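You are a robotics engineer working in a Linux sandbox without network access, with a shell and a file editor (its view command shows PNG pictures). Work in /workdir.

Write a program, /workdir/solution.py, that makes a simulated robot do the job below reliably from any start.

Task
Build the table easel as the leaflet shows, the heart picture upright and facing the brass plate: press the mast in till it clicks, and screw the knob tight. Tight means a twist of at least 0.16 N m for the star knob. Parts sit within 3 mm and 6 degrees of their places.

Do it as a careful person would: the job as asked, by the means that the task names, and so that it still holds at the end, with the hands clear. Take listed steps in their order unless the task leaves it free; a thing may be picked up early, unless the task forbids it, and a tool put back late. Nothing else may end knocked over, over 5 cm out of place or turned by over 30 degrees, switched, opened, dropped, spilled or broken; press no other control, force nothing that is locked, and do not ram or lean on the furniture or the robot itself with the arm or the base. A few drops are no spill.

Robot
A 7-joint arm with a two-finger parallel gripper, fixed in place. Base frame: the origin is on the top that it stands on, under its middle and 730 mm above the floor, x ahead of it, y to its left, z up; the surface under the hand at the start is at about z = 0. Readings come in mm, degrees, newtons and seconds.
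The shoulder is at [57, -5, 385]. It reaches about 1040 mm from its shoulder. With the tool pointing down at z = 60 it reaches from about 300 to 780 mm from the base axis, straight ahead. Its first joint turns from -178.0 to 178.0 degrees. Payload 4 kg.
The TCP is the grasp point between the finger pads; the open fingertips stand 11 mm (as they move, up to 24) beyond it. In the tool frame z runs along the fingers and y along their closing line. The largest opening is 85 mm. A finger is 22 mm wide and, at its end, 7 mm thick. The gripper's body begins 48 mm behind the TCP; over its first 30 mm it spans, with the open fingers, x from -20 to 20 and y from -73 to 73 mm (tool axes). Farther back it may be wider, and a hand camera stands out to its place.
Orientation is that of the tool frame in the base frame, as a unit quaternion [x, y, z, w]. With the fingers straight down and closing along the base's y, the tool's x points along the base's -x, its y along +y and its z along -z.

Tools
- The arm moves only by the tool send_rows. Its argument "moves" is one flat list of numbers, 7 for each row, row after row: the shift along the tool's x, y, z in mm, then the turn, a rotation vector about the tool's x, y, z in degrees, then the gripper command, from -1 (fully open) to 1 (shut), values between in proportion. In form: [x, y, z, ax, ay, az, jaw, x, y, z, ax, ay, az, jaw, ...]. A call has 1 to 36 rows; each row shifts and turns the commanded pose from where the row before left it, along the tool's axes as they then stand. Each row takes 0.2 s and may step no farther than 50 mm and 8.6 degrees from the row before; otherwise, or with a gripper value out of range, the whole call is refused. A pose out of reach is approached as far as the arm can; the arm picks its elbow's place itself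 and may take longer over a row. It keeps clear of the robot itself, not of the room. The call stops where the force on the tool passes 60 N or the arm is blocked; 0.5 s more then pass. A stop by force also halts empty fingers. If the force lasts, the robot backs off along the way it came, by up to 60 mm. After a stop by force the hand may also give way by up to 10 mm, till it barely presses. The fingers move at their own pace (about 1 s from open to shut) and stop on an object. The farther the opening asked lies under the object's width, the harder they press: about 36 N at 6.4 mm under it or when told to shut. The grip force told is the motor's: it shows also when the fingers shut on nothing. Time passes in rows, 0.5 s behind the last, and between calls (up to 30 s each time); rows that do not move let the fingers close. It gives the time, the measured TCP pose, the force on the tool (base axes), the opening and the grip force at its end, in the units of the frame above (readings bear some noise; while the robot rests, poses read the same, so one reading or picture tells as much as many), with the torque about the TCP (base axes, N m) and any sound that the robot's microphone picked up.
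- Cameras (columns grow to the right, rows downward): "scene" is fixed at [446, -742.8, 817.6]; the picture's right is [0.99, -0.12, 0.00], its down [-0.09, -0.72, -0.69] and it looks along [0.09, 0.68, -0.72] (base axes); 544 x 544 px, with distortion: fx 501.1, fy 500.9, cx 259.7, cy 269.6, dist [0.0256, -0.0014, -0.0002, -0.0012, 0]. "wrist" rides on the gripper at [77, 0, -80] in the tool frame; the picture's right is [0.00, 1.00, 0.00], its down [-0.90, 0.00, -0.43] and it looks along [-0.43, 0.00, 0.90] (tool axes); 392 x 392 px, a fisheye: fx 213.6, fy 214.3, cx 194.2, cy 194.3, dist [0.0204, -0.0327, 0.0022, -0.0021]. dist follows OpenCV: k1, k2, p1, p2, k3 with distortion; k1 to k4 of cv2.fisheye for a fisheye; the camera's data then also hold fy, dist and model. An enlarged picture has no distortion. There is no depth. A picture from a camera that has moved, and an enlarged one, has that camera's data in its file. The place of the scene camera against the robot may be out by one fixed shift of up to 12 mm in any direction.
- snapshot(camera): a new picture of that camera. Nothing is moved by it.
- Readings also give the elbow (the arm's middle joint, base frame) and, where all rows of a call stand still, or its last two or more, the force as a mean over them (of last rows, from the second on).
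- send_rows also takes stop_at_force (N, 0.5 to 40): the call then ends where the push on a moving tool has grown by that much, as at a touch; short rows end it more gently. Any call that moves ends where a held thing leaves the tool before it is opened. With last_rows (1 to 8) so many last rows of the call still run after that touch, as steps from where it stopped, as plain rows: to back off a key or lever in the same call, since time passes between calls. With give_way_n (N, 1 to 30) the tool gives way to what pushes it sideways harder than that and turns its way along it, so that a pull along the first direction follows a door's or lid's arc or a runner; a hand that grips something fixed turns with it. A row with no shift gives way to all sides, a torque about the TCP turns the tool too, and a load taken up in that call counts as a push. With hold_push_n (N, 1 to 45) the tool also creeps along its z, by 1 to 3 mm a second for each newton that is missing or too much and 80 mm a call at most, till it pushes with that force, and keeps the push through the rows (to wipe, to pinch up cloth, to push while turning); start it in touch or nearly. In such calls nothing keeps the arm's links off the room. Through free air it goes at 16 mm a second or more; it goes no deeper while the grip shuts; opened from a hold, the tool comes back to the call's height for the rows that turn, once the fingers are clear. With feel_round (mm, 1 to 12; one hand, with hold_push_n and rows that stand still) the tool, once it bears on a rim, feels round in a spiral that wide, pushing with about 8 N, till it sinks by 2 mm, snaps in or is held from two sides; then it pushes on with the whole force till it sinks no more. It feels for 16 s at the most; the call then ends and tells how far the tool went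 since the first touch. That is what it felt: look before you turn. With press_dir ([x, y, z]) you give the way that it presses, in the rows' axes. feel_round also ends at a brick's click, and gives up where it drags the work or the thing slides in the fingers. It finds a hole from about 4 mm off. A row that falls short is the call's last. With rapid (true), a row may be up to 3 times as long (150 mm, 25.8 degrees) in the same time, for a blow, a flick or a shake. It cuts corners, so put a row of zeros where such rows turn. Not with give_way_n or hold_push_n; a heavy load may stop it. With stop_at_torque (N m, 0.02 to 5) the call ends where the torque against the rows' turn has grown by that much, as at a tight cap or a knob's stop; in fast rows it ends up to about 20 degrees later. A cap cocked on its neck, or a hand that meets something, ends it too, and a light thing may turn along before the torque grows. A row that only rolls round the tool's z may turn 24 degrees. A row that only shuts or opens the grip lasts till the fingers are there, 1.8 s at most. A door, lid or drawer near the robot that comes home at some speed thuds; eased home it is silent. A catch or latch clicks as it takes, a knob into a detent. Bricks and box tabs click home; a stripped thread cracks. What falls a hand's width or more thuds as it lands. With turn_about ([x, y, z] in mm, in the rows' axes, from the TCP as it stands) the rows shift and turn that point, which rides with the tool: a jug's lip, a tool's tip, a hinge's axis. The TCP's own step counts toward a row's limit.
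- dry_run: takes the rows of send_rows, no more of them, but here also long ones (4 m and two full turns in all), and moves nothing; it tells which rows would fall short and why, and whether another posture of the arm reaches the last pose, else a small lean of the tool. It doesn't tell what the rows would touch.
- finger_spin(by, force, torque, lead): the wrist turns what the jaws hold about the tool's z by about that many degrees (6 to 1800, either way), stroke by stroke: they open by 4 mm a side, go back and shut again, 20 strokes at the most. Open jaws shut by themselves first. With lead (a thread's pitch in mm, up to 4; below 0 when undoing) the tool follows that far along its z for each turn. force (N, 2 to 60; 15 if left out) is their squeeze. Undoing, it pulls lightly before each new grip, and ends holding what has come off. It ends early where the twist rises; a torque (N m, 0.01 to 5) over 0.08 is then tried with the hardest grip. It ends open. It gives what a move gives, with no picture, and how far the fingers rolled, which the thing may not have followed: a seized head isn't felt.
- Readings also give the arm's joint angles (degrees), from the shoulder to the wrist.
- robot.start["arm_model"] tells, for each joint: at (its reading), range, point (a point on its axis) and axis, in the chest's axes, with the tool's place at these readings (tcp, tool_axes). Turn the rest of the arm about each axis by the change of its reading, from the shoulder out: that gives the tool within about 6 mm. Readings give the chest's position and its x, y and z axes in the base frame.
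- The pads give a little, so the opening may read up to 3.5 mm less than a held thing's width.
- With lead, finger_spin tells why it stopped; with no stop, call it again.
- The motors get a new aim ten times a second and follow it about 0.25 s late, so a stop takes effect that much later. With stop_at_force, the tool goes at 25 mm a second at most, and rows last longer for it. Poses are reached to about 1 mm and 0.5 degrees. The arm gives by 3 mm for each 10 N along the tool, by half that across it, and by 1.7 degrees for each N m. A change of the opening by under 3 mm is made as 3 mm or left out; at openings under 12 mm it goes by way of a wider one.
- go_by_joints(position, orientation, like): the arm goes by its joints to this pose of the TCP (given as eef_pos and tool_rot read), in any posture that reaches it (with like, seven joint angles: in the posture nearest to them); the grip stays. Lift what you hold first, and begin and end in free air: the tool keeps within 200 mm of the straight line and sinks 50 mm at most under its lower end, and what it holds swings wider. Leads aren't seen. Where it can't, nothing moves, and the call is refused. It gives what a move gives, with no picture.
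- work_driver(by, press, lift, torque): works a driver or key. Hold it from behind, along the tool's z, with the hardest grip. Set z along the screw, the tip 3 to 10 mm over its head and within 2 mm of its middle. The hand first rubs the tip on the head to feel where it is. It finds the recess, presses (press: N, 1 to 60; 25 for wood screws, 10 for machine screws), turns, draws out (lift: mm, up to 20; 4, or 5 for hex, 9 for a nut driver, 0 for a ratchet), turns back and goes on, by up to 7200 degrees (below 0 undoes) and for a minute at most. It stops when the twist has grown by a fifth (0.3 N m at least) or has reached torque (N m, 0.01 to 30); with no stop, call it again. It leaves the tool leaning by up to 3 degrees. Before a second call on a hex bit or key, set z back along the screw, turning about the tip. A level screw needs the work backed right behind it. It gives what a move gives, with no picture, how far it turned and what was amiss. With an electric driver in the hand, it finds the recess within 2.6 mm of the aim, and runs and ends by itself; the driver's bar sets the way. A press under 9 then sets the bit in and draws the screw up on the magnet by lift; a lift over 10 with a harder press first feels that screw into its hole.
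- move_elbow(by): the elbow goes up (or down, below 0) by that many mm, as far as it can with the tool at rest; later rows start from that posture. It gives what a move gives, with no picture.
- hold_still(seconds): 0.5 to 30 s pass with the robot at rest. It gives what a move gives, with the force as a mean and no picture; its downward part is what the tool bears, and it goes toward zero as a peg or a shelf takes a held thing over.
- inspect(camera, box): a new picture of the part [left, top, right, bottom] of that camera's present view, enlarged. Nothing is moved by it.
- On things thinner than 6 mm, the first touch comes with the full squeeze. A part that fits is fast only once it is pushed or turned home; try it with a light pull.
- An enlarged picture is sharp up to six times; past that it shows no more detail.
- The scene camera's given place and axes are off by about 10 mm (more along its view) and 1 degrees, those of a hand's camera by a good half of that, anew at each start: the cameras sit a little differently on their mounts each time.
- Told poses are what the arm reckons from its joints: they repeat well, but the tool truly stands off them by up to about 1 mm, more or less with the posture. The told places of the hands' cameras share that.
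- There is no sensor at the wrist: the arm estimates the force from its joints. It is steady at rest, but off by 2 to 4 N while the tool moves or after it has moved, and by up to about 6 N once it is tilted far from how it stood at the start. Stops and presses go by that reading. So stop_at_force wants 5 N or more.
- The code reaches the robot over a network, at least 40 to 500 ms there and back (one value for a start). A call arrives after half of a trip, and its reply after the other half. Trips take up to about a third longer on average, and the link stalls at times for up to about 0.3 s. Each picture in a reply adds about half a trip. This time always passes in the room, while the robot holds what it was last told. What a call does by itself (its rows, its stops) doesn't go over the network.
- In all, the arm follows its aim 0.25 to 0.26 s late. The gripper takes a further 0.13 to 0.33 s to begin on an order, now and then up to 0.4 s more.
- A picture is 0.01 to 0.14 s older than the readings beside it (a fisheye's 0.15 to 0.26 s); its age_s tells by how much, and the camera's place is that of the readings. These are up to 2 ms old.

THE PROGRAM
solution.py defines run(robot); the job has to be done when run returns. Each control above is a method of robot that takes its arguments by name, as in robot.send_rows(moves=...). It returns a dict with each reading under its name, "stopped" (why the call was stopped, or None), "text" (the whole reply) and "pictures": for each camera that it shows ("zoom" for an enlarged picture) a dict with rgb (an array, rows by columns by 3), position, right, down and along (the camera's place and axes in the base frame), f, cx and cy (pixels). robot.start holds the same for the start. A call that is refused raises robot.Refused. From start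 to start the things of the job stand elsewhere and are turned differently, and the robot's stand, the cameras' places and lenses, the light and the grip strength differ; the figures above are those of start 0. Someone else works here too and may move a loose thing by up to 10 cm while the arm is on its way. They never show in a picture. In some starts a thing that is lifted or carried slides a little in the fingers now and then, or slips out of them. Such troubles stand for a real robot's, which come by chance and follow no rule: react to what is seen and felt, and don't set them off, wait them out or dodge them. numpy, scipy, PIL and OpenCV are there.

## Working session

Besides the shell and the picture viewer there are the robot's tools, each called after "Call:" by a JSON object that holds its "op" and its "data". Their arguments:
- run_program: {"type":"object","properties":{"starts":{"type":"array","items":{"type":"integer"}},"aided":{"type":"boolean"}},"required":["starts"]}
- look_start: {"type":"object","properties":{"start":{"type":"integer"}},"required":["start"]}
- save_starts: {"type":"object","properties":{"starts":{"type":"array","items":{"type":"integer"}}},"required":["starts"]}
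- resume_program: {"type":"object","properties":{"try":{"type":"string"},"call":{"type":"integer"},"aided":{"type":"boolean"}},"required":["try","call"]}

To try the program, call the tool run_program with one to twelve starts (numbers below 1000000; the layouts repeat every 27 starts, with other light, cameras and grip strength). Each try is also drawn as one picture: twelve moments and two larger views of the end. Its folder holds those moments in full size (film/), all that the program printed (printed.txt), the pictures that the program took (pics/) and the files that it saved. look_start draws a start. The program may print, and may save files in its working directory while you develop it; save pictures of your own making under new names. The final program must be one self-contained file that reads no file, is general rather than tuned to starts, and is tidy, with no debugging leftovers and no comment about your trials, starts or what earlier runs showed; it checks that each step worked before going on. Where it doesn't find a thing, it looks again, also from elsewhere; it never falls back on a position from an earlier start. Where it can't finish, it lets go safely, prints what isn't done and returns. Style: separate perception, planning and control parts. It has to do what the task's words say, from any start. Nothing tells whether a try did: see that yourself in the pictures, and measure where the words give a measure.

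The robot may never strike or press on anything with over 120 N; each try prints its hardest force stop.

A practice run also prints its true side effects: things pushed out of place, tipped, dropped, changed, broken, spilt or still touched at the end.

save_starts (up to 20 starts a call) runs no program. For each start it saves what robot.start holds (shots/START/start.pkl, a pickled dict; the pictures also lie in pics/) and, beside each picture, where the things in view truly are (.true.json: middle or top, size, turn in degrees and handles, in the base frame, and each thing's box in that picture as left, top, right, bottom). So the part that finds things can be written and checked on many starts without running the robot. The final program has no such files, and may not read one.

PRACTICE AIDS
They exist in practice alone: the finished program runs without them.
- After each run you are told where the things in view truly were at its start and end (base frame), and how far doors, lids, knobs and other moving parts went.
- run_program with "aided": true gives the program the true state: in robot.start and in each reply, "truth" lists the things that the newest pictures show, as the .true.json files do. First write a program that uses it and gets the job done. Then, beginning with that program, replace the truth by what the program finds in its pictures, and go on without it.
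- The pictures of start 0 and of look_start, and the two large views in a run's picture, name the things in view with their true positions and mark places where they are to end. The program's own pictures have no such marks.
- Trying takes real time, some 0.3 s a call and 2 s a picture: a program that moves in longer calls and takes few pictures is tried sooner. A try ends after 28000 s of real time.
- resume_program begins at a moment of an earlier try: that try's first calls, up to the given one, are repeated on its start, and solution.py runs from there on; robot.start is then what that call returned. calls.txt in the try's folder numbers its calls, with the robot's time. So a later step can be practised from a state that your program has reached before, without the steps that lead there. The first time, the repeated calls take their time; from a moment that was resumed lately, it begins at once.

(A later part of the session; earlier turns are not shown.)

```bash
cd /workdir && cat src/c_vision.py
```

```text
# ======================================================================================
# Perception
# ======================================================================================

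def blur(image, sigma):
    return cv2.GaussianBlur(image, (0, 0), sigma)


def lookup(image, pixels):
    pixels = np.asarray(pixels, np.float32)
    return cv2.remap(image, pixels[..., 0], pixels[..., 1], cv2.INTER_LINEAR, borderMode=cv2.BORDER_REPLICATE)


class View:
    """An enlarged picture of the wrist camera."""

    def __init__(self, picture, hand, mount):
        self.rgb, self.size, self.hand = picture["rgb"].astype(np.float32), len(picture["rgb"]), hand
        self.lens = np.array([[picture["f"], 0, picture["cx"]], [0, picture["f"], picture["cy"]], [0, 0, 1]])
        red, green, blue = np.moveaxis(blur(self.rgb, 0.7), 2, 0)
        self.tone = np.dstack([(red + green + blue) / 3, 1.5 * (red - green), 1.5 * (green - blue)])
        self.settle(mount, hand)

    def settle(self, mount, *covers):
        """Sets how the camera sat on the hand, and blanks out the things that cover the view."""
        self.pose, self.fields = self.hand.pose @ mount, {}
        self.open = np.pad(np.ones((self.size - 6, self.size - 6), np.float32), 3)
        for thing in covers:
            for box in thing.shape.boxes:
                points = apply(inverse(self.pose) @ thing.pose, skin(box, 25))
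                points = points[points[:, 2] > 15] @ self.lens.T
                if len(points):
                    cv2.fillConvexPoly(self.open, cv2.convexHull((points[:, :2] / points[:, 2:]).astype(np.int32)), 0)

    def project(self, points):
        """The pixels of points, and how many pixels a millimetre spans there."""
        p = apply(inverse(self.pose), points) @ self.lens.T
        depth = np.maximum(p[..., 2], 1)
        return p[..., :2] / depth[..., None], self.lens[0, 0] / depth

    def shows(self, points, margin=0.0):
        pixels, scale = self.project(points)
        return np.abs(pixels - self.size / 2).max(-1) < self.size / 2 + margin * np.minimum(scale, 5)

    def colours(self):
        red, green, blue = np.moveaxis(np.log(blur(self.rgb, 1.2) + 12), 2, 0)
        bright = (red + green + blue) / 3
        return np.dstack([red - green, green - blue, bright - np.percentile(bright, 85)])

    def likeness(self):
        """How much each pixel looks like each material."""
        ranges = np.array(list(MATERIALS.values()), np.float32)[:, None, None]
        inside = np.minimum(self.colours - ranges[..., 0], ranges[..., 1] - self.colours) / np.float32([0.08, 0.1, 0.4])
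        likeness = np.clip(1 + inside, 0, 1).prod(-1)
        likeness[list(MATERIALS).index("yellow"), blur(self.rgb, 2).min(2) > GLARE] = 1
        return likeness

    def field(self, scale):
        """The way that edges run (as a doubled angle) within about so many pixels, and whether a pixel counts."""
        level = int(np.clip(round(2 * np.log2(scale)), 0, 10))
        if level not in self.fields:
            scale = 2 ** (level / 2)
            tone = blur(self.tone, 0.2 + scale / 8)
            dy, dx = np.gradient(tone, axis=(0, 1)) / (tone[..., :1] + 30)
            xx, yy, xy = (dx * dx).sum(2), (dy * dy).sum(2), (dx * dy).sum(2)
            way = np.dstack([yy - xx, -2 * xy]) * (self.open / (xx + yy + FAINT ** 2))[..., None]
            way = (blur(way, scale) - 0.7 * blur(way, 3 * scale)) * (1 + 0.8 * scale)
            way /= np.sqrt(0.5 + (way ** 2).sum(2, keepdims=True))
            self.fields[level] = np.dstack([way, self.open]).astype(np.float32)
        return self.fields[level]

    def rate(self, shape, poses, slack, shown=True):
        """For a stack of poses: the evidence of edges within the slack, that of colours, and the share in sight."""
        points, directions, spots, materials = shape.marks
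        n, local = len(points), inverse(self.pose) @ poses
        eye = unit(inverse(local)[:, :3, 3] - shape.focus)
        facing = shape.sight[(np.degrees(np.arcsin(eye[:, 2])) / 10.01 + 9).astype(int), (azimuth(eye) / 10.01 + 18).astype(int)]
        m = (self.lens @ local[:, :3]).astype(np.float32).swapaxes(0, 1).reshape(-1, 4)
        u, v, depth = (m[:, :3] @ np.float32(np.vstack([points, spots]).T) + m[:, 3:]).reshape(3, len(poses), -1)
        depth = np.maximum(depth, 1)
        u, v = u / depth, v / depth
        du, dv, dz = (m[:, :3] @ np.float32(directions.T)).reshape(3, len(poses), -1)
        du, dv = du - u[:, :n] * dz, dv - v[:, :n] * dz
        length = np.sqrt(du * du + dv * dv) + 1e-3
        field = cv2.remap(self.field(slack * self.lens[0, 0] / depth[:, 0].mean()), u, v, cv2.INTER_LINEAR)
        counted = facing * shown * field[..., 2]
        edge = (counted[:, :n] * (field[:, :n, 0] * (du * du - dv * dv) + field[:, :n, 1] * 2 * du * dv) / length).sum(1)
        whole = (facing[:, :n] * length).sum(1) + 1
        share = (counted[:, :n] * length).sum(1) / whole
        rows, columns = (np.clip(w[:, n:], 0, self.size - 1).astype(int) for w in (v, u))
        colour = (self.likeness[materials, rows, columns] * counted[:, n:]).sum(1) / (counted[:, n:].sum(1) + 0.5)
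        return np.array([edge / whole, colour * share, share])


FAINT, GLARE = 0.03, 215


def hidden(view, things, points):
    return np.any([thing.hides(view.pose[:3, 3], points) for thing in things], 0)


def find_edges(view, pixels, normals, slack):
    """How far along the normals the picture's edges lie from these pixels, and how clear they are."""
    reach = np.ceil(2.5 * slack) + 1
    across = np.arange(-reach, reach + 0.1, 0.5)
    grid = pixels[:, None, None] + across[:, None, None] * normals[:, None, None]
    grid = grid + np.arange(-4, 5)[:, None] * (normals @ [[0, 1], [-1, 0]])[:, None, None]
    profile = lookup(view.tone, grid.reshape(len(pixels), -1, 2)).reshape(len(pixels), len(across), -1, 3).mean(2)
    steep = 2 * np.linalg.norm(np.gradient(profile, axis=1), axis=2) / (profile[..., :1].mean(1) + 30)
    peaks = (steep[:, 1:-1] >= steep[:, :-2]) & (steep[:, 1:-1] > steep[:, 2:])
    k = np.argmax(peaks * np.sqrt(steep[:, 1:-1]) * np.exp(-0.5 * (across[1:-1] / slack) ** 2), 1)
    rows = np.arange(len(pixels))
    a, b, c = (steep[rows, k + j] for j in range(3))
    offsets = across[k + 1] + 0.25 * np.clip((a - c) / np.minimum(a - 2 * b + c, -1e-9), -1, 1)
    return offsets, np.minimum(b / FAINT, 1) * peaks[rows, k]


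def fit(views, things, others, spread, start=None, axes=np.eye(3)):
    """Lays the edges of things that move as one onto those in the views.

    The first thing is believed to be at its pose within the spread (along the axes, and about them at its middle).
    Returns its best pose and how firmly the views hold that (as an inverse covariance).
    """
    believed = pose(axes, things[0].middle)
    members = [(thing.shape, inverse(believed) @ thing.pose) for thing in things]
    now = believed if start is None else start @ inverse(members[0][1])
    edges = np.vstack([apply(at, np.array(shape.edges)) for shape, at in members])
    prior, firmness = np.diag(1 / np.square(spread)), np.zeros((6, 6))
    for slack in (3, 2, 1.5, 1.2, 1):
        slopes, misses, weights = [np.zeros((0, 6))], [[]], [[]]
        for view in views:
            points, directions, owners = along(edges, 8 / view.project(now[:3, 3])[1].clip(0.2, 8))
            pixels, scale = view.project(apply(now, points))
            tangents = view.project(apply(now, points + directions))[0] - pixels
            keep = (lookup(view.open, pixels[None])[0] > 0.9) & (np.linalg.norm(tangents, axis=1) > 0.2 * scale)
            keep &= ~hidden(view, others + [Thing(shape, now @ at) for shape, at in members], apply(now, points))
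            if keep.any():
                points, pixels, normals = points[keep], pixels[keep], unit(tangents[keep]) @ [[0, 1], [-1, 0]]
                moves = [view.project(apply(now, points + 0.01 * axis))[0] - pixels for axis in (X, Y, Z)]
                pull = 100 * np.einsum("kij,ij->ik", moves, normals)
                offsets, clear = find_edges(view, pixels, normals, slack)
                slopes.append(np.c_[pull, np.radians(np.cross(points, pull))])
                misses.append(offsets)
                shared = np.bincount(owners[keep])[owners[keep]] * (0.05 + (0.12 * scale[keep]) ** 2)
                weights.append(clear ** 2 / (slack ** 2 + shared))
        slopes, misses, weights = np.vstack(slopes), np.concatenate(misses), np.concatenate(weights)
        step, drift = np.zeros(6), to_vector(inverse(believed) @ now)
        for _ in range(4):
            weighted = slopes.T * weights / (1 + ((misses - slopes @ step) / (0.6 * slack)) ** 2)
            firmness = weighted @ slopes
            step = np.linalg.solve(firmness + prior, weighted @ misses - prior @ drift)
        now = now @ from_vector(step)
    return now @ members[0][1], firmness


def score(views, shape, poses, slack, others=()):
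    """How well the views show the shape at each of a stack of poses: from about 0 to 1.

    What the others hide is reckoned for the first pose.
    """
    sums, middles = np.zeros((3, len(poses))), apply(poses, shape.middle)
    for view in views:
        shown = ~hidden(view, others, apply(poses[0], np.vstack(shape.marks[::2])))
        near = np.flatnonzero(view.shows(middles, 0.8 * shape.radius))
        for k in range(0, len(near), 1500):
            sums[:, near[k:k + 1500]] += view.rate(shape, poses[near[k:k + 1500]], slack, shown)
    edge, colour = sums[0] / np.hypot(sums[2], 0.6), sums[1] / (sums[2] + 0.01)
    return edge * np.minimum(0.3 + 0.7 * colour, 2 * colour)


def distinct(shape, poses, scores, apart, count):
    """The indices of the best poses that differ by more than a distance."""
    order = np.argsort(-scores)[:3000]
    corners, chosen = apply(poses[order], shape.corners[[0, 3, 5]]), []
    while len(order) and len(chosen) < count:
        chosen.append(order[0])
        keep = np.linalg.norm(corners - corners[0], axis=2).max(1) > apart
        order, corners = order[keep], corners[keep]
    return chosen


def climb(views, shape, seeds, spread, slack, others=(), axes=np.eye(3), doubt=lambda poses: 0):
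    """Improves poses by random steps that shrink from the spread on."""
    random = np.random.default_rng(0)
    finest = 1.2 / max(view.project(apply(seeds[0], shape.middle))[1].clip(0.2, 8) for view in views)
    size = 1.0
    while True:
        steps = random.normal(size=(max(40, 500 // len(seeds)), 6)) * spread * size
        steps[0] = 0
        pivots = pose(axes, apply(seeds, shape.middle))[:, None]
        tries = pivots @ from_vector(steps) @ inverse(pivots) @ seeds[:, None]
        every = tries.reshape(-1, 4, 4)
        scores = (score(views, shape, every, max(slack * size, finest), others) - doubt(every)).reshape(len(seeds), -1)
        seeds, scores = tries[np.arange(len(seeds)), scores.argmax(1)], scores.max(1)
        seeds = seeds[distinct(shape, seeds, scores, slack, max(4, int(0.7 * len(seeds))))]
        size *= 0.75
        if slack * size < 0.6 * finest:
            return seeds


def resting(shape, rest):
    """The pose of a shape that lies in this way with its middle over the origin."""
    return shift(*-apply(rest, shape.middle)[:2], -apply(rest, shape.points)[:, 2].min()) @ rest


def lay_out(views, shape, rest, sites, step):
    """Poses of a shape at rest on the sites, at all turns; sites that show none of its colours are left out."""
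    rest = resting(shape, rest)
    middles, likely = sites + apply(rest, shape.middle), np.zeros(len(sites), bool)
    for view in views:
        pixels, scale = view.project(middles)
        near = view.shows(middles, shape.radius / 2)
        if near.any():
            tint = view.likeness[np.unique(shape.marks[3])].max(0) * view.open
            tint = blur(tint, min(30, shape.radius * np.median(scale[near]) / 5))
            likely[near] |= tint[tuple(pixels[near].astype(int).clip(0, view.size - 1).T[::-1])] > 0.15
    span = 360 / shape.turns if angle(rest[:3, 2], Z) < 1 else 360
    across = np.linalg.norm(np.ptp(apply(rest, shape.corners), axis=0)[:2])
    count = int(np.ceil(np.radians(span) * across / 2.4 / step))
    return (pose(position=sites[likely])[:, None] @ turn(Z, np.arange(count) * span / count) @ rest).reshape(-1, 4, 4)


def search(views, shape, rests, ground, centre, radius, hints=(), others=(), tilt=5, doubt=lambda poses: 0):
    """The best score and pose of a shape within the radius: flat on the ground or, if clearly so, off it by some tilt."""
    step = 3 + 0.12 * np.prod(shape.high - shape.low) ** (1 / 3)
    ticks = np.arange(-radius, radius + 1, step)
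    sites = np.stack(np.meshgrid(centre[0] + ticks, centre[1] + ticks, 0.0), -1).reshape(-1, 3)
    sites = sites[np.linalg.norm((sites - centre)[:, :2], axis=1) <= radius]
    sites[:, 2] = ground(sites)
    flat = np.concatenate([lay_out(views, shape, rest, sites, step) for rest in rests])
    if not len(flat):
        return 0.0, None
    flat = flat[distinct(shape, flat, score(views, shape, flat, 0.6 * step) - doubt(flat), 2 * step, 40)]
    found, swing = [], np.degrees(step / shape.radius) / 2
    for seeds, sag, lean in [(flat, 0, 0)] + [(np.array([*hints, *flat]), 2, tilt)] * (tilt > 0):
        spread = np.array([step / 2, step / 2, sag, lean, lean, swing])
        for at in climb(views, shape, seeds, spread, 0.6 * step, doubt=doubt):
            at = fit(views, [Thing(shape, at)], list(others), (5, 5, 0.6 + sag, 0.15 + lean, 0.15 + lean, 3))[0]
            found.append(((score(views, shape, at[None], 0.5, others) - doubt(at[None]))[0] - 0.04 * (lean > 0), at))
    return max(found, key=lambda f: f[0])


def turned_from(shape, last):
    """A doubt against poses that are turned over from the last one known."""
    return lambda poses: 0.12 * (shape.turns == 1) * (gap(last, poses)[1] > 70)


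def find_held(view, cargo):
    """The best score and pose of a part between the pads; it may have slid along them or swung about their axis."""
    shape, hand, axes = cargo.shape, view.hand, view.hand.pose[:3, :3]
    fingers = [Thing(Shape("pads", hand.shape.boxes[[0, 1, 4, 5]]), hand.pose)]
    pads, spin = hand.pose @ shift(z=hand.shape.high[2] - 8), 10 * (shape is KNOB)
    slides = [(x, 0, z, 0, swing, 0) for x in range(-12, 13, 3) for z in range(-9, 16, 3) for swing in range(-45, 46, 3)]
    seeds = pads @ from_vector([np.zeros(6), *slides]) @ inverse(pads) @ cargo.pose
    if shape in (LEDGE, PICTURE, HOLDER):
        level = unit(np.cross(axes[:, 1], Z))
        seeds = np.r_[seeds, pose(position=np.arange(-1.6, 1.6, 0.03)[:, None] * shape.radius * level) @ cargo.pose]

    def doubt(poses):
        spine = shape.corners * ((0, 0, 1) if spin else 1)
        return 0.025 * np.sqrt(np.linalg.norm(apply(poses, spine) - apply(cargo.pose, spine), axis=2).mean(1).clip(0, 16))

    seeds = seeds[distinct(shape, seeds, score([view], shape, seeds, 2, fingers) - doubt(seeds), 4, 12)]
    seeds = [cargo.pose, *climb([view], shape, np.array([cargo.pose, *seeds]), np.array((1.5, 0, 1.5, 0, 1.5, spin)), 2, fingers, axes)]
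    spread = (1.5, 0.4, 1.5, 0.06, 1.5, 0.06 + spin)
    found = np.array([fit([view], [Thing(shape, at)], fingers, spread, axes=axes)[0] for at in seeds])
    merits = score([view], shape, found, 0.3, fingers) - doubt(found)
    return merits.max(), found[merits.argmax()]


def true_mount(told, sightings, foot):
    """How the camera truly sits on the hand, from views of the foot; also the foot's pose and the worst misfit."""
    def misfits(x):
        mount, where = told @ from_vector(x[:6]), foot.pose @ from_vector(x[6:])
        out = [x[:6] / (6, 6, 8, 0.7, 0.7, 0.7), where[2, 3:], np.degrees(where[:2, 2]) / 0.1]
        for view, seen, firmness in sightings:
            seen = Thing(FOOT, view.hand.pose @ mount @ inverse(view.pose) @ seen)
            off = np.r_[apply(where, FOOT.middle) - seen.middle, to_vector(where @ inverse(seen.pose))[3:]]
            doubt = np.linalg.inv(firmness + 1e-3 * np.eye(6)) + np.diag(np.square([0.4, 0.4, 0.4, 0.1, 0.1, 0.1]))
            out.append(np.linalg.solve(np.linalg.cholesky(doubt), off))
        return np.concatenate(out)

    best = least_squares(misfits, np.zeros(12))
    return told @ from_vector(best.x[:6]), foot.pose @ from_vector(best.x[6:]), np.abs(best.fun).max()
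```

```bash
cd /workdir && cat src/d_arm.py src/e_scene.py src/f_grasps.py
```

```text
# ======================================================================================
# Planning
# ======================================================================================

class Arm:
    """Forward and inverse kinematics, from the model that the robot gives of itself."""

    def __init__(self, start):
        model, chest = start["arm_model"], np.array(start["chest position"])
        self.points, self.axes = np.array(model["point"]) + chest, unit(model["axis"])
        self.tool = pose(Rotation.from_matrix(np.array(model["tool_axes"]).T).as_matrix(), model["tcp"] + chest)
        self.limits = np.array(model["range"])
        points, axes, self.tool = (v[0] for v in self.chain(-np.array([model["at"]])))
        self.points, self.axes = points, axes
        self.upper, self.fore = np.diff(points[[1, 3, 5], 2])
        self.wrist = self.tool[2, 3] - points[5, 2]
        self.shoulder = np.array([*points[0, :2], points[1, 2]])

    def chain(self, q):
        """Each joint's point and axis, and the tool's pose, for a stack of postures."""
        t, points, axes = np.tile(np.eye(4), (len(q), 1, 1)), [], []
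        for point, axis, value in zip(self.points, self.axes, q.T):
            points.append(apply(t, point))
            axes.append(t[:, :3, :3] @ axis)
            step = turn(axis, value)
            step[:, :3, 3] = point - step[:, :3, :3] @ point
            t = t @ step
        return np.stack(points, 1), np.stack(axes, 1), t @ self.tool

    def guess(self, tools):
        """Postures with the elbow up, for an arm without sideways offsets."""
        reach = tools[:, :3, 3] - self.wrist * tools[:, :3, 2] - self.shoulder
        cosine = (np.sum(reach ** 2, 1) - self.upper ** 2 - self.fore ** 2) / (2 * self.upper * self.fore)
        elbow = np.arccos(np.clip(cosine, -0.9, 0.99))
        pitch = np.arctan2(np.hypot(reach[:, 0], reach[:, 1]), reach[:, 2])
        pitch -= np.arctan2(self.fore * np.sin(elbow), self.upper + self.fore * np.cos(elbow))
        q = np.zeros((len(tools), 7))
        q[:, 0], q[:, 1], q[:, 3] = azimuth(reach), np.degrees(pitch), np.degrees(elbow)
        m = inverse(turn(Z, q[:, 0]) @ turn(Y, q[:, 1] + q[:, 3])) @ tools @ inverse(self.tool)
        q[:, 4] = -np.degrees(np.arctan2(m[:, 1, 2], m[:, 0, 2]))
        q[:, 5] = np.degrees(np.arccos(np.clip(m[:, 2, 2], -1, 1)))
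        q[:, 6] = -np.degrees(np.arctan2(m[:, 2, 1], -m[:, 2, 0]))
        return q

    def solve(self, tools, swivel=0.0):
        """Postures for a stack of tool poses, and how many degrees each has to spare (below 0: none)."""
        q = self.guess(tools)
        q[:, 2] = swivel
        free = [0, 1, 3, 4, 5, 6]
        for _ in range(8):
            points, axes, now = self.chain(q)
            error = np.c_[tools[:, :3, 3] - now[:, :3, 3], 5 * to_vector(tools @ inverse(now))[:, 3:]]
            slope = np.concatenate([np.radians(np.cross(axes, now[:, None, :3, 3] - points)), 5 * axes], 2)[:, free]
            step = np.linalg.solve(slope @ slope.swapaxes(1, 2) + 0.01 * np.eye(6), slope @ error[..., None])[..., 0]
            q[:, free] += step / np.maximum(1, np.abs(step).max(1, keepdims=True) / 25)
        q = (q + 180) % 360 - 180
        return q, np.where(np.linalg.norm(error, axis=1) < 1, self.spare(q, points), -99)

    def spare(self, q, points):
        """About how many degrees postures keep from joint limits, from stretched joints and from the robot's post."""
        limits = np.minimum(q - self.limits[:, 0], self.limits[:, 1] - q).min(1)
        forearm = np.linspace(points[:, 3, :2], points[:, 5, :2], 6)
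        post = (np.linalg.norm(forearm - POST, axis=2).min(0) - 148) / 2
        return np.min([limits, q[:, 3] - 14, q[:, 5] - 8, post], 0)

    def reach(self, paths):
        """For each path of tool poses: its postures with the best swivel of the elbow, and the degrees to spare."""
        postures, best = np.zeros(paths.shape[:2] + (7,)), np.full(len(paths), -99.0)
        wrists = np.linalg.norm(paths[..., :3, 3] - self.wrist * paths[..., :3, 2] - self.shoulder, axis=-1)
        for swivel in (0, 25, -25, 50, -50):
            todo = np.flatnonzero((best < 15) & (wrists.max(1) < self.upper + self.fore))
            if len(todo):
                q, spare = self.solve(paths[todo].reshape(-1, 4, 4), swivel)
                q, spare = q.reshape(len(todo), -1, 7), spare.reshape(len(todo), -1).min(1)
                better = (spare > best[todo] + 3) & (np.abs(np.diff(q, axis=1)).max((1, 2), initial=0) < 70)
                postures[todo[better]], best[todo[better]] = q[better], spare[better]
        return postures, best


class Scene:
    """What is known to stand where, and the ways for the arm between it."""

    def __init__(self, arm):
        self.arm = arm
        self.fixed = [PEDESTAL]
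        self.parts = {}
        self.seated = []
        self.table = 0.0

    def things(self, *without):
        return self.fixed + [thing for shape, thing in self.parts.items() if shape not in without]

    def place(self, shape, at):
        """Notes the pose of a part; the foot takes along all that sits on it."""
        self.parts[shape] = Thing(shape, at)
        if shape is FOOT:
            self.parts.update({rider: Thing(rider, at @ STEPS[rider][0]) for rider in self.seated})

    def easel(self):
        """The foot and all that sits on it, as one thing."""
        return Thing(easel_shape(*self.seated), self.parts[FOOT].pose)

    def seat(self, shape):
        """Where a part belongs, going by the pose of the part that it goes on."""
        seat, base, _ = STEPS[shape]
        return self.parts[base].pose @ (seat if base is FOOT else inverse(STEPS[base][0]) @ seat)

    def ground(self, points):
        """The height of the table, or of a mat, under the points."""
        heights = np.full(len(points), self.table)
        for mat in (thing for thing in self.fixed if thing.shape is MAT):
            heights[(np.abs(apply(inverse(mat.pose), points))[:, :2] < MAT.high[:2]).all(1)] = self.table + MAT.high[2]
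        return heights

    def room(self, points, *without):
        """How far the points keep from the table and from all things."""
        points = points.reshape(-1, 3)
        return min(points[:, 2].min() - self.table, *(thing.distance(points) for thing in self.things(*without)))

    def free_sites(self, *without):
        """Some places on the table, well apart, that are roomy and in easy reach; the best first."""
        known = np.vstack([thing.corners for thing in self.fixed if thing.shape is MAT] + [self.parts[FOOT].corners])
        table = cv2.convexHull(known[:, :2].astype(np.float32))
        sites = np.stack(np.meshgrid(np.arange(-300, 900, 25), np.arange(-700, 700, 25), 0.0), -1).reshape(-1, 3)
        sites = sites[[cv2.pointPolygonTest(table, site[:2].tolist(), True) > 30 for site in sites]]
        sites[:, 2] = self.ground(sites)
        around = np.array([40 * way + height * Z for way in (X, -X, Y, -Y) for height in (60, 120)])
        room = np.array([self.room(site + around, *without) for site in sites])
        level = np.array([np.ptp(self.ground(site + around)) < 1 for site in sites])
        awkward = np.abs(np.linalg.norm((sites - self.arm.shoulder)[:, :2], axis=1) - 480) / 5 - room - 30 * level
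        chosen = []
        for site in sites[np.argsort(awkward)]:
            if all(np.linalg.norm(site - other) > 45 for other in chosen):
                chosen.append(site)
        return chosen[:8]

    def room_for_arm(self, postures, load):
        """How far the arm keeps from everything; the load is the points that ride with the tool."""
        joints, _, tools = self.arm.chain(postures)
        if self.arm.spare(postures, joints).min() < -4:
            return 0.0
        links = np.vstack([joints[:, 3], joints[:, 5], (joints[:, 3] + joints[:, 5]) / 2, apply(tools, (0, 0, -250))])
        bulk = links[:, None] + 50 * unit(np.array(list(itertools.product((-1, 0, 1), repeat=3))))
        return min(self.room(apply(tools, load)), self.room(bulk))

    def room_on_swing(self, a, b, load):
        return self.room_for_arm(np.linspace(a, b, int(np.abs(b - a).max() / 3) + 2), load)

    def exits(self, tool, posture, load):
        """Poses in free air, with their postures, that a straight line joins with this pose; the nearest first."""
        out = (tool[:3, 3] - self.arm.shoulder) * (1, 1, 0)
        inward = unit(out) * np.clip(470 - np.linalg.norm(out), -200, 200)
        least = min(self.room(apply(tool, load)) - 3, 12)
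        for rise, way in itertools.product((0, 50, 110, 180, 260), (0, 1, 2)):
            step = (rise * Z, rise * (Z + inward / 250), -rise * tool[:3, 2])[way]
            if rise or not way:
                path = between(tool, shift(*step) @ tool, np.linspace(0, 1, rise // 15 + 1))
                postures, spare = self.arm.solve(path, posture[2])
                steady = np.abs(np.diff(np.vstack([posture, postures]), axis=0)).max() < 40
                if rise and (spare.min() < 2 or not steady or self.room(apply(path, load)) < least):
                    continue
                if self.room_for_arm(postures[-1:], load) > FREE_AIR:
                    yield rise, path[-1], postures[-1] if rise else posture

    def route(self, tool, posture, goal, goal_posture, load):
        """A way to a goal: the pose to rise to, the postures to swing through and the pose to come down from."""
        starts, ends = (list(itertools.islice(self.exits(*end, load), 7)) for end in ((tool, posture), (goal, goal_posture)))
        pairs = sorted(itertools.product(starts, ends), key=lambda pair: pair[0][0] + pair[1][0])
        for arch in (0, 20, 40):
            for (_, top, a), (_, over, b) in pairs:
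                stops = [a, (a + b) / 2 - arch * np.eye(7)[1], b] if arch else [a, b]
                if all(self.room_on_swing(p, q, load) > FREE_AIR for p, q in zip(stops, stops[1:])):
                    return top, stops[1:], over
        return None


FREE_AIR = 22


def pinches(shape):
    """Where the pads may press on a part: (point, closing axis, width, drawback)."""
    levels = (2, 4, 6, 9, 12, 14, 16)
    if shape is MAST:
        return [((0, 0, z), axis, width, (132 - z) / 50 + (axis is X) * 0.2)
                for z in (132, 108, 84) for axis, width in ((Y, 14), (X, 22))]
    if shape is LEDGE:
        return ([((x, 0, z), Y, 52.8, abs(z - 9) / 6 + abs(x) / 25)
                 for x in (-58, -50, -40, -30, 0, 30, 40, 50, 58) for z in levels]
                + [((x, y, 9), Z, 18, 1) for x in (-55, -30, 30, 55) for y in (-15, 0, 15)])
    if shape is PICTURE:
        return [((x, 0, 58.5 + z), Y, 16, (abs(abs(x) - 38) + abs(abs(z) - 25)) / 40)
                for x in (-46, -39, -20, 20, 39, 46) for z in (-44, -25, 25, 44)]
    if shape is HOLDER:
        return ([((x, 0, z), Y, 53, abs(z - 9) / 6 + abs(x) / 20) for x in (-12, 0, 12) for z in levels]
                + [((0, 13, z), X, 56, 1 + abs(z - 9) / 6) for z in levels]
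                + [((x, 12, 9), Z, 18, 1) for x in (-18, 18)])
    return [((0, 0, z), heading(a), 32, abs(z - 14) / 4) for a in range(0, 180, 30) for z in (6.5, 9, 11.5, 14, 16.5)]


def between_pads(shape, seen):
    """The pose of a part in the tool's frame once the pads have squared and centred it."""
    axes = [seen[:3, :3] @ np.cross(Z, np.cross(seen[1, :3], Z))] if shape is KNOB else [*seen[:3, :3].T, *-seen[:3, :3].T]
    closing = unit(max(axes, key=lambda axis: axis[1]))
    squared = turn(unit(np.cross(closing, Y)), angle(closing, Y)) @ pose(seen[:3, :3])
    pivot = apply(inverse(seen), (0, 0, 12))
    squared = shift(*(0, 0, 12) - apply(squared, pivot)) @ squared
    return shift(y=-apply(squared, shape.middle)[1]) @ squared


class Grasps:
    """A set of tool poses in a part's frame, with the widths that they grip and their drawbacks."""

    def __init__(self, tools, widths, drawbacks):
        self.tools, self.widths, self.drawbacks = np.array(tools), np.array(widths), np.array(drawbacks)

    def __getitem__(self, chosen):
        return Grasps(self.tools[chosen], self.widths[chosen], self.drawbacks[chosen])


@functools.lru_cache(None)
def grasps_of(shape):
    tools, widths, drawbacks = [], [], []
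    for (point, axis, width, drawback), side in itertools.product(pinches(shape), (1, -1)):
        fan = shift(*point) @ turn(axis, np.arange(0, 360, 7.5)) @ frame(Y if axis is Z else -Z, side * axis)
        if shape is not PICTURE:
            fan = fan[fan[:, 2, 2] * np.sign(point[2] - shape.middle[2]) < 0.2]
        tools += list(fan @ shift(z=8 - fingertip(width)))
        widths += [width] * len(fan)
        drawbacks += list(drawback + 1.5 * (fan[:, 0, 0] * point[0] < -10))
    return Grasps(tools, widths, drawbacks)


class Handling:
    """Chooses how to take a part and where to bring it: to its seat or, to take it anew, to a free spot.

    The margins for a part that is held are smaller than those that its grasp was chosen with.
    """

    BACK, HOVER = 85, 22

    def __init__(self, scene, shape):
        self.scene, self.shape, self.grasps = scene, shape, grasps_of(shape)
        self.twist = -50 if shape is KNOB else 0
        self.leads_on = functools.cache(lambda k: self.direct(self.spots[0][k]) is not None)

    def path(self, at, tools, rise, twist=0):
        """For each grasp: the tool drawn back from the part (which it has given a twist), on it, and with it raised."""
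        on = at @ tools
        return np.stack([at @ turn(Z, twist) @ tools @ shift(z=-self.BACK), on, pose(position=rise) @ on], -3)

    def headroom(self, at, grasps):
        """How far the fingertips stay above the lowest point of the part."""
        on = at @ grasps.tools
        lowest = on[:, 2, 3] + fingertip(grasps.widths) * on[:, 2, 2]
        lowest -= 11 * np.abs(on[:, 2, 0]) + (grasps.widths / 2 + 7) * np.abs(on[:, 2, 1])
        return lowest - apply(at, self.shape.points)[..., 2].min(-1)

    def suits(self, at, grasps, held=False):
        """Which grasps come from above and keep off the ground."""
        upright = angle((at @ grasps.tools)[:, :3, 2], -Z) < (88 if held else 80)
        return upright & (self.headroom(at, grasps) > (-8 if held else 0.8))

    def costs(self, at, grasps, rise, twist=0, held=False):
        """How awkward grasps are with the part at a pose, or one grasp at many; infinite where they are ruled out."""
        todo = self.suits(at, grasps, held)
        at, tools = np.broadcast_arrays(at, grasps.tools)
        spare = np.full(len(todo), -99.0)
        spare[todo] = self.scene.arm.reach(self.path(at[todo], tools[todo], rise, twist))[1]
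        lean = angle((at @ tools)[:, :3, 2], -Z) / (15 if twist else 35)
        return np.where(spare > (0 if held else 4), lean ** 2 + np.maximum(0, 12 - spare) / 6, np.inf)

    def play(self, at, tool, width, rise, least=0, held=False):
        """The widest play of the fingers with which the hand gets to and from this grasp freely, or 0."""
        scene, leeway = self.scene, 2 * held
        back, on, raised = self.path(at, tool, rise)
        way, shut = between(back, on, np.linspace(0, 1, 7)), hand_shape(round(width)).points
        if scene.room(apply(between(on, raised, np.linspace(0, 1, 8)), shut), self.shape) + leeway < 0.5:
            return 0
        for play, margin in PLAYS:
            points = apply(way, hand_shape(round(min(85, width + play))).points).reshape(-1, 3)
            high = points[points[:, 2] > scene.table + 16]
            if play >= least and scene.room(high, self.shape) + leeway > margin:
                if min(scene.room(points, self.shape), Thing(self.shape, at).distance(points)) + leeway > 2:
                    return play
        return 0

    def lift(self):
        return (40 if self.shape in RACKS else 30) * Z

    def hover(self, seat):
        return (STEPS[self.shape][2] + self.HOVER) * seat[:3, 2]

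    def seats(self):
        return self.scene.seat(self.shape) @ turn(Z, np.arange(self.shape.turns) * 360 / self.shape.turns)

    def seating_costs(self, grasps, held=False):
        """The costs of the grasps at each of the part's like turns in its seat."""
        return np.array([self.costs(seat, grasps, self.hover(seat), self.twist, held) for seat in self.seats()])

    def endings(self):
        return self.seating_costs(self.grasps)

    def direct(self, at, extra=0.0):
        """The best grasp that takes the part from this pose to its seat, with the fingers' play, or None."""
        grasps, seats, found = self.grasps, self.seats(), []
        useful = np.flatnonzero(np.isfinite(self.endings).any(0))
        costs = self.endings[:, useful] + (grasps.drawbacks + extra)[useful] + self.costs(at, grasps[useful], self.lift())
        play_here = functools.cache(lambda k: self.play(at, grasps.tools[k], grasps.widths[k], self.lift()))
        for turned, k in cheapest(costs, 400):
            if found and costs[turned, k] > min(cost for cost, _ in found):
                break
            tool, width, seat, play = grasps.tools[useful[k]], grasps.widths[useful[k]], seats[turned], play_here(useful[k])
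            if play and self.play(seat, tool, width, self.hover(seat), 14):
                found.append((costs[turned, k] + (PLAYS[0][0] - play) / 10, (tool, width, play)))
        return min(found, key=lambda f: f[0])[1] if found else None

    def rests(self):
        """The ways for the part to lie that some grasp leads on from, each with how easily it topples."""
        onward = self.grasps[np.isfinite(self.endings).any(0)]
        rests = [resting(self.shape, rest) for rest in RESTS[self.shape]]
        sizes = [np.ptp(apply(rest, self.shape.points), axis=0) for rest in rests]
        return [(rest, size[2] / size[:2].min()) for rest, size in zip(rests, sizes)
                if size[2] < 10 * size[:2].min() and self.suits(rest, onward).any()]

    def spots(self):
        """Poses of the part at rest on free, level places, and their drawbacks."""
        scene, spots, drawbacks = self.scene, np.zeros((0, 4, 4)), []
        for (rank, site), (rest, tippy) in itertools.product(enumerate(scene.free_sites(self.shape)), self.rests):
            for at in shift(*site) @ turn(Z, np.arange(0, 360, 30)) @ rest:
                points = apply(at, self.shape.points)
                rim = site + (points - site) * (1.2, 1.2, 0)
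                if np.ptp(scene.ground(rim)) < 1 and scene.room(points + 30 * Z, self.shape) > 20:
                    spots, drawbacks = np.r_[spots, [at]], drawbacks + [rank / 5 + tippy / 3]
        return spots, np.array(drawbacks)

    def stopover(self, tool, width, held=False):
        """Where to let go of the part with this grasp so that it can then be taken to its seat, or None."""
        (spots, drawbacks), grasp = self.spots, Grasps([tool], [width], [0])
        drops = np.maximum(0, 0.8 - self.headroom(spots, grasp))
        for (k,) in cheapest(self.costs(spots, grasp, self.lift(), 0, held) + drawbacks + drops / 2, 40 if held else 12):
            over = shift(z=drops[k]) @ spots[k]
            if self.play(over, tool, width, self.lift(), 14, held) and self.leads_on(k):
                return over
        return None

    def askew(self, at):
        """Level grasps across the part at a slant, for a part out of square reach; it swings round as they shut."""
        grasps = self.grasps[np.abs((at @ self.grasps.tools)[:, 2, 1]) < 0.5]
        on = at @ grasps.tools
        pads = on @ pose(position=(fingertip(grasps.widths)[:, None] - 8) * Z)
        across = on[:, :3, 1] * (1, 1, 0)
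        level = frame(np.cross(on[:, :3, 0], across), across)
        slants = np.array([0, 14, -14, 22, -22, 29, -29])
        tools = pose(position=pads[:, :3, 3]) @ turn(Z, slants)[:, None] @ level @ inverse(pads) @ on
        return Grasps((inverse(at) @ tools).reshape(-1, 4, 4), np.tile(grasps.widths, len(slants)),
                      (grasps.drawbacks + np.abs(slants)[:, None] / 5).ravel())

    def grasp(self, at, hand):
        """How to take the part: the tool's pose in its frame, the width to grip and the play to come with; or None."""
        found = self.direct(at, gap(hand, at @ self.grasps.tools)[1] / 150)
        if found or not self.rests:
            return found
        for grasps, square in ((self.grasps, True), (self.askew(at), False)):
            grasps = grasps[np.any([self.suits(rest, grasps, not square) for rest, _ in self.rests], 0)]
            costs = self.costs(at, grasps, self.lift()) + grasps.drawbacks + gap(hand, at @ grasps.tools)[1] / 150
            plays = ((grasps.tools[k], grasps.widths[k], self.play(at, grasps.tools[k], grasps.widths[k], self.lift()))
                     for (k,) in cheapest(costs, 400))
            for tool, width, play in itertools.islice((found for found in plays if found[2]), 30):
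                if not square or self.stopover(tool, width) is not None:
                    return tool, width, play
        return None

    def destination(self, tool, width, hand):
        """Where to bring the part with the grasp that it is held in, and whether that is its seat."""
        seats = self.seats()
        costs = self.seating_costs(Grasps([tool], [width], [0]), True)[:, 0] + gap(hand, seats @ tool)[1] / 150
        for (turned,) in cheapest(costs, len(seats)):
            if self.play(seats[turned], tool, width, self.hover(seats[turned]), held=True):
                return seats[turned], True
        spot = self.stopover(tool, width, True)
        if spot is None:
            raise Setback("there is no place to put it")
        return spot, False

    def turning(self, knob, closing, hand):
        """The path to a square grip on the knob on its stud, with the pads across the same kind of lobes as before."""
        square = frame(-knob[:3, 2], closing, apply(knob, (0, 0, 6 + fingertip(32))))
        paths = self.path(square, turn(Z, np.arange(0, 360, 60)), 0 * Z)[:, :2]
        spare = self.scene.arm.reach(paths)[1]
        return paths[np.argmax(np.minimum(spare, 15) - gap(hand, paths[:, 0])[1] / 30)]


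# By how much the fingers open beyond a part's width, and how far the hand then has to keep from other things.
PLAYS = ((32, 10), (24, 7), (14, 5), (9, 2))


def cheapest(costs, count):
    """The indices of the lowest finite costs, in order."""
    order = np.argsort(costs, axis=None)[:min(count, np.isfinite(costs).sum())]
    return zip(*np.unravel_index(order, costs.shape))
```

```bash
cd /workdir && cat src/g_body.py src/h_eyes.py
```

```text
# ======================================================================================
# Control
# ======================================================================================

class Setback(Exception):
    """A step didn't work out."""


class Lost(Setback):
    """A part isn't where it was."""


class Blocked(Setback):
    """The arm didn't get through on a way that seemed free."""


class Refusal(Setback):
    """The robot declined a call."""


class Body:
    """Moves the arm and the gripper."""

    def __init__(self, robot):
        self.robot, self.reading = robot, robot.start
        self.arm = Arm(robot.start)
        self.scene = Scene(self.arm)
        self.aim, self.asked, self.settled = self.tool, 85.0, False
        self.held, self.held_width = None, 0.0

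    def call(self, control, **arguments):
        try:
            self.reading = getattr(self.robot, control)(**arguments)
        except self.robot.Refused as refusal:
            self.aim = self.tool
            raise Refusal(f"{control} was refused: {refusal}") from None
        self.settled = control == "hold_still"
        if control != "send_rows" or self.reading["stopped"]:
            self.aim = self.tool
        if self.held and self.opening < self.held_width - 6:
            self.scene.parts[self.held.shape], self.held = self.cargo[0], None
            raise Lost("it slipped out of the fingers")
        return self.reading

    @property
    def tool(self):
        return pose(Rotation.from_quat(self.reading["tool_rot"]).as_matrix(), self.reading["eef_pos"])

    @property
    def posture(self):
        return np.array(self.reading["joint angles"], float)

    @property
    def opening(self):
        return float(self.reading["gripper_width"])

    @property
    def hand(self):
        return Thing(hand_shape(round(self.opening)), self.tool)

    @property
    def force(self):
        return np.array(self.reading["contact_force"], float)

    @property
    def cargo(self):
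        """What the hand holds, if anything, at its pose in the room."""
        return [Thing(self.held.shape, self.tool @ self.held.pose)] if self.held else []

    @property
    def load(self):
        """The points, in the tool's frame, of the hand and of what it holds."""
        points = self.hand.shape.points
        return np.vstack([points, apply(self.held.pose, self.held.shape.points)]) if self.held else points

    def rows(self, steps, **options):
        jaw = 1 - 2 * self.asked / 85
        return self.call("send_rows", moves=[float(v) for step in steps for v in (*step, jaw)], **options)

    def grip(self, opening):
        self.asked = float(np.clip(opening, 0, 85))
        self.rows([np.zeros(6)])

    def settle(self):
        if not self.settled:
            self.call("hold_still", seconds=0.5)

    def line(self, goal, speed=200, **options):
        """Moves the tool straight to a pose; tells whether it was stopped on the way."""
        distance, swing = gap(self.aim, goal)
        count = int(np.clip(np.ceil(max(distance / (0.2 * speed), swing / 7)), 1, 36))
        path, self.aim = between(self.aim, goal, np.linspace(0, 1, count + 1)), goal
        return bool(self.rows(to_vector(inverse(path[:-1]) @ path[1:]), **options)["stopped"])

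    def near(self, goal):
        distance, swing = gap(self.tool, goal)
        return distance < 22 and swing < 12

    def swing(self, posture, splits=2):
        """Goes to a posture by the joints, in halves if it is refused as a whole; tells whether it was stopped."""
        goal = self.arm.chain(posture[None])[2][0]
        try:
            return bool(self.call("go_by_joints", position=goal[:3, 3].tolist(), like=posture.tolist(),
                                  orientation=Rotation.from_matrix(goal[:3, :3]).as_quat().tolist())["stopped"])
        except Refusal:
            if not splits:
                raise
            return self.swing((self.posture + posture) / 2, splits - 1) or self.swing(posture, splits - 1)

    def travel(self, path):
        """Takes the tool, clear of all that is known, to the first pose of a path that it is to follow from there."""
        goal, posture = path[0], self.arm.reach(path[None])[0][0, 0]
        if self.near(goal):
            self.line(goal, 60)
            return
        route = self.scene.route(self.tool, self.posture, goal, posture, self.load)
        if route is None:
            raise Setback("there is no free way")
        top, stops, over = route
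        stopped = gap(self.tool, top)[0] > 5 and self.line(top)
        stopped = stopped or any(self.swing(stop) for stop in stops)
        stopped = stopped or gap(over, goal)[0] > 5 and self.line(goal)
        if stopped or gap(self.tool, goal)[0] > 15:
            raise Blocked("the arm fell short of its aim")


class Eyes:
    """Takes the wrist camera to things and tells where they are."""

    SURE, SEEN = 0.33, 0.18
    TILES = ((-0.8, 0.1, -0.68, 0.22), (-0.1, 0.8, -0.68, 0.22), (-0.95, 0.13, -1.45, -0.37), (-0.13, 0.95, -1.45, -0.37))

    def __init__(self, body):
        self.body, self.scene = body, body.scene
        self.camera = body.robot.start["pictures"]["wrist"]
        told = pose(np.c_[self.camera["right"], self.camera["down"], self.camera["along"]], self.camera["position"])
        self.told_mount = self.mount = inverse(body.tool) @ told
        overview = body.robot.start["pictures"]["scene"]
        aim = overview["position"] - overview["along"] * overview["position"][2] / overview["along"][2]
        self.audience = overview["position"]
        self.bearing = azimuth(aim - body.arm.shoulder)
        self.stations, self.survey = [], []

    def window(self, left, right, top, bottom):
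        """An enlarged picture between these slopes off the camera's axis."""
        x, y = np.meshgrid(np.linspace(left, right, 9), np.linspace(top, bottom, 9))
        camera = self.camera
        lens = np.array([[camera["f"], 0, camera["cx"]], [0, camera["fy"], camera["cy"]], [0, 0, 1]])
        pixels = cv2.fisheye.distortPoints(np.dstack([x, y]).reshape(1, -1, 2), lens, np.array(camera["dist"][:4], float))
        u, v = pixels.reshape(9, 9, 2).transpose(2, 0, 1)
        box = np.clip([u[:, 0].max(), v[0].max(), u[:, -1].min(), v[-1].min()], 0, len(camera["rgb"]))
        self.body.settle()
        picture = self.body.robot.inspect(camera="wrist", box=[int(round(b)) for b in box])["pictures"]["zoom"]
        return View(picture, self.body.hand, self.mount)

    def zoom(self, points, margin=12):
        """An enlarged picture of these points, as far as the camera has them in view."""
        local = apply(inverse(self.body.tool @ self.mount), points)
        depth = np.maximum(local[:, 2:], 30)
        low, high = (np.clip((local[:, :2] + side * margin) / depth, (-1, -1.2), (1, 0.75)) for side in (-1, 1))
        middle, half = (low.min(0) + high.max(0)) / 2, max((high.max(0) - low.min(0)).max() / 2, 0.16)
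        return self.window(middle[0] - half, middle[0] + half, middle[1] - half, middle[1] + half)

    def go_and_see(self, point, distance, merit=None):
        """Takes the camera to a distance from a point, with the point in view above the fingers."""
        body = self.body
        turns = np.array([turn(Z, yaw) @ turn(Y, 180 + pitch) @ turn(X, roll) for yaw in range(0, 360, 20)
                          for pitch, roll in ((0, 0), (-15, 0), (15, 0), (-28, 0), (28, 0), (0, 25), (0, -25))])
        tools = shift(*point) @ turns @ shift(*-apply(self.mount, distance * unit((0, -0.2, 1))))
        postures, spare = body.arm.reach(tools[:, None])
        cost = np.abs(postures[:, 0] - body.posture).max(1) / 180 + angle(tools[:, :3, 2], -Z) / 30
        if merit:
            cost -= merit(tools)
        blockers = [thing for thing in self.scene.things() if np.linalg.norm(thing.middle - point) > 90]
        for k in np.argsort(cost):
            eye = (tools[k] @ self.mount)[:3, 3]
            if spare[k] > 5 and not any(thing.hides(eye, point[None] + 15 * Z)[0] for thing in blockers):
                if self.scene.room_for_arm(postures[k], body.load) > FREE_AIR:
                    return body.travel(tools[k, None])
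        raise Setback("there is no place to look from")

    def widen_survey(self):
        """Takes pictures of the table from the next station high above it; tells whether one was left."""
        body = self.body
        wall_known = any(thing.shape is WALL for thing in self.scene.fixed)
        offsets = np.array([-20, 20, 0, -55, 55] if wall_known else [-20, 20, 0])
        for bearing in np.clip(np.clip(self.bearing, -100, 50) + offsets, -120, 70):
            out = heading(bearing)
            tool = frame(-Z - 0.27 * out, -out, body.arm.shoulder * (1, 1, 0) + 450 * out + 600 * Z) @ inverse(self.mount)
            if all(abs(bearing - done) > 10 for done in self.stations) and self.scene.room(apply(tool, body.load)) > 45:
                self.stations.append(bearing)
                body.travel(tool[None])
                self.survey += [self.window(*tile) for tile in self.TILES]
                return True
        return False

    def scan(self, shape, rests, ground, centre=(0, 0, 0), radius=1050, own=(), **options):
        """The pose of a shape in the survey, which is widened until the shape shows clearly; or None."""
        while True:
            for view in self.survey:
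                view.settle(self.mount, view.hand, *(t for t in self.scene.things(*own) if t.shape not in (MAT, WALL)))
            merit, at = search(self.survey, shape, rests, ground, centre, radius, tilt=5 if shape in STEPS else 0.7, **options)
            if merit > self.SURE * (0.75 if shape.name == FOOT.name else 1) or not self.widen_survey():
                return at if merit > self.SEEN else None

    def take_stock(self):
        """Finds everything on the table."""
        scene = self.scene
        self.widen_survey()
        self.widen_survey()
        leaflet = self.scan(LEAFLET, [LEAFLET_LEAN], scene.ground,
                            doubt=lambda poses: apply(inverse(poses), self.audience)[:, 2] < 0)
        if leaflet is not None:
            scene.fixed += [Thing(LEAFLET, leaflet), Thing(WALL, leaflet @ inverse(LEAFLET_LEAN))]
        for shape in (FOOT, PICTURE, MAST, LEDGE, HOLDER, KNOB):
            if shape in RACKS:
                at = self.scan(shape.joined(RACKS[shape]), SIDES[:1], lambda _: scene.table + MAT.high[2])
            else:
                at = self.scan(shape, SIDES[:1], scene.ground)
            if at is not None:
                scene.parts[shape] = Thing(shape, at)
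            if shape is FOOT:
                self.calibrate()
            elif shape in RACKS and at is not None:
                scene.fixed.append(Thing(RACKS[shape], at))
                mat = self.scan(MAT, SIDES[:1], lambda _: scene.table, at[:3, 3], 160)
                if mat is not None:
                    scene.fixed.append(Thing(MAT, levelled(mat, scene.table)))

    def calibrate(self):
        """Learns how the camera sits on the hand by looking at the foot from several sides."""
        sightings, turns = [], []

        def novelty(tools):
            every = np.concatenate([np.broadcast_to(turns[-3:], (len(tools), len(turns[-3:]), 3, 3)), tools[:, None, :3, :3]], 1)
            every = every - every.mean(1, keepdims=True)
            return -0.5 * np.linalg.inv(np.einsum("nkij,nkil->njl", every, every) + 0.03 * np.eye(3)).trace(0, 1, 2)

        if FOOT not in self.scene.parts:
            self.recover(FOOT)
        for distance in (480, 260, 330, 260) * 3:
            self.go_and_see(self.scene.parts[FOOT].middle, distance, novelty if turns else None)
            view = self.look(FOOT)
            if view is None:
                self.recover(FOOT)
                continue
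            turns.append(self.body.tool[:3, :3])
            sightings.append((view, *fit([view], [self.scene.parts[FOOT]], [], (10, 10, 10, 3, 3, 3))))
            if len(sightings) >= 4:
                mount, foot, misfit = true_mount(self.told_mount, sightings[-4:], self.scene.parts[FOOT])
                if misfit < 4.5:
                    self.mount, self.scene.table = mount, foot[2, 3]
                    return self.scene.place(FOOT, levelled(foot, foot[2, 3]))
        raise Setback("the views of the foot don't agree")

    def look(self, shape):
        """Looks closely at a loose part from where the hand is, and notes its pose; gives the view, or None if it's gone."""
        scene = self.scene
        for _ in range(3):
            thing = scene.parts[shape]
            view = self.zoom(thing.corners)
            rest = min(RESTS[shape], key=lambda r: angle(r[2, :3], thing.pose[2, :3]))
            merit, at = search([view], shape, [rest], scene.ground, thing.middle, 50, [thing.pose], scene.things(shape),
                               0.7 if shape is FOOT else 5, turned_from(shape, thing.pose))
            if merit < self.SEEN:
                return None
            scene.place(shape, at)
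            if np.linalg.norm(scene.parts[shape].middle - thing.middle) < 16:
                break
        return view

    def recover(self, shape):
        """Finds a part, or the easel, that isn't where it was thought to be: first near that place, then anywhere."""
        scene, views, own = self.scene, [], ()
        if shape is FOOT and FOOT in scene.parts:
            last, own = scene.easel(), (FOOT, *scene.seated)
        else:
            last = scene.parts.pop(shape, None)
        form = last.shape if last else shape
        for distance in (430, 520) if last else ():
            place, before = last.middle * (1, 1, 0), self.body.tool
            self.go_and_see(place, distance, (lambda tools: gap(before, tools)[1] / 60) if views else None)
            views.append(self.window(-0.52, 0.52, -0.72, 0.32))
            views[-1].settle(self.mount, self.body.hand, *self.body.cargo, *(t for t in scene.fixed if t.shape is LEAFLET))
            merit, at = search(views, form, RESTS[shape], scene.ground, place, 260, (), scene.things(*own),
                               0.7 if shape is FOOT else 5, lambda poses: turned_from(form, last.pose)(poses) / 4)
            if merit > self.SURE * (0.75 if shape is FOOT else 1):
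                return scene.place(shape, at)
        self.stations, self.survey = [], []
        self.widen_survey()
        at = self.scan(form, RESTS[shape], scene.ground, own=own)
        if at is None:
            raise Setback(f"the {shape.name} is nowhere to be seen")
        return scene.place(shape, at)

    def look_in_hand(self):
        """Measures how the part sits between the pads; tells whether it showed there."""
        body, shape = self.body, self.body.held.shape
        view = self.zoom(body.cargo[0].corners)
        view.settle(self.mount)
        merit, at = find_held(view, Thing(shape, body.tool @ between_pads(shape, body.held.pose)))
        if merit > 0.7 * self.SEEN:
            body.held = Thing(shape, inverse(body.tool) @ at)
        return merit > 0.7 * self.SEEN

    def look_at_face(self):
        """Looks at the picture from its front, if need be from its back, and notes how it is turned."""
        scene = self.scene
        for _ in range(2):
            picture = scene.parts[PICTURE]
            front = -picture.pose[:3, 1]

            def facing(tools):
                sine = unit((tools @ self.mount)[:, :3, 3] - picture.middle) @ front
                return 6 * np.minimum(np.maximum(sine, -0.5 * sine), 0.6)

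            self.go_and_see(picture.middle, 300, facing)
            view, others = self.zoom(picture.corners), scene.things(PICTURE)
            rest = min(RESTS[PICTURE], key=lambda r: angle(r[2, :3], picture.pose[2, :3]))
            merit, at = search([view], PICTURE, [rest], scene.ground, picture.middle, 30, picture.pose @ PICTURE_TURNS, others)
            if merit < self.SEEN:
                raise Lost("it doesn't show where it was")
            turns = min(at @ PICTURE_TURNS, key=lambda turned: gap(turned, picture.pose)[1]) @ PICTURE_TURNS
            best = np.argmax([view.rate(PICTURE, turned[None], 1)[1, 0] + 0.02 * (k == 0) for k, turned in enumerate(turns)])
            scene.place(PICTURE, turns[best])
            if best < 4:
                break

    def look_at_easel(self):
        """Measures the foot and what sits on it; gives the view, or None if the easel is gone."""
        scene = self.scene
        for _ in range(3):
            easel = scene.easel()
            others, points = scene.things(FOOT, *scene.seated) + self.body.cargo, apply(easel.pose, easel.shape.marks[0])
            covered = np.any([thing.hides((self.body.tool @ self.mount)[:3, 3], points) for thing in (self.body.hand, *others)], 0)
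            view = self.zoom(np.vstack([points[~covered], scene.parts[FOOT].corners]))
            at = fit([view], [easel], others, (1, 1, 0.6, 0.08, 0.08, 0.3))[0]
            merit = score([view], easel.shape, at[None], 0.5, others)[0]
            rival, elsewhere = search([view], easel.shape, SIDES[:1], scene.ground, easel.middle, 50, (), others, 0)
            if max(merit, rival) < 0.7 * self.SEEN:
                return None
            if rival < merit + 0.03:
                break
            at = levelled(elsewhere, scene.table)
            scene.place(FOOT, at)
        scene.place(FOOT, at)
        for shape in scene.seated:
            spread = (0.2, 0.2, 0.2, 0.1, 0.1, 0.3) if shape is MAST else (0.3, 0.3, 0.2, 0.2, 0.2, 1.2)
            scene.parts[shape] = Thing(shape, fit([view], [scene.parts[shape]], scene.things(shape) + self.body.cargo, spread)[0])
        return view

    def sits(self, shape, seat):
        """Whether the part shows at this pose on the easel; the pose that it shows at is noted."""
        scene = self.scene
        scene.parts[shape] = Thing(shape, scene.parts[FOOT].pose @ seat)
        if shape is PICTURE:
            self.look_at_face()
        self.look_at_easel()
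        due, others = Thing(shape, scene.parts[FOOT].pose @ seat), scene.things(shape)
        view, found = self.zoom(due.corners), []
        seeds = scene.parts[shape].pose[None] if shape is PICTURE else due.pose @ turn(Z, np.arange(0, 60, 10) * (shape is KNOB))
        for spread, doubt in (((0.4, 0.4, 0.3, 0.4, 0.4, 2), 0), ((2, 2, 4, 4, 4, 3), 0.05)):
            for at in climb([view], shape, seeds, np.array(spread), 3, others):
                at = fit([view], [Thing(shape, at)], others, np.maximum(spread, 0.6))[0]
                found.append((score([view], shape, at[None], 0.4, others)[0] - doubt, at))
        merit, at = max(found, key=lambda f: f[0])
        scene.place(shape, at)
        if merit < self.SEEN:
            raise Lost("it doesn't show on the easel")
        swing = angle(at[:3, 2], due.pose[:3, 2]) if shape is KNOB else gap(at, due.pose)[1]
        return np.linalg.norm(scene.parts[shape].middle - due.middle) < 2.8 and swing < 5
```

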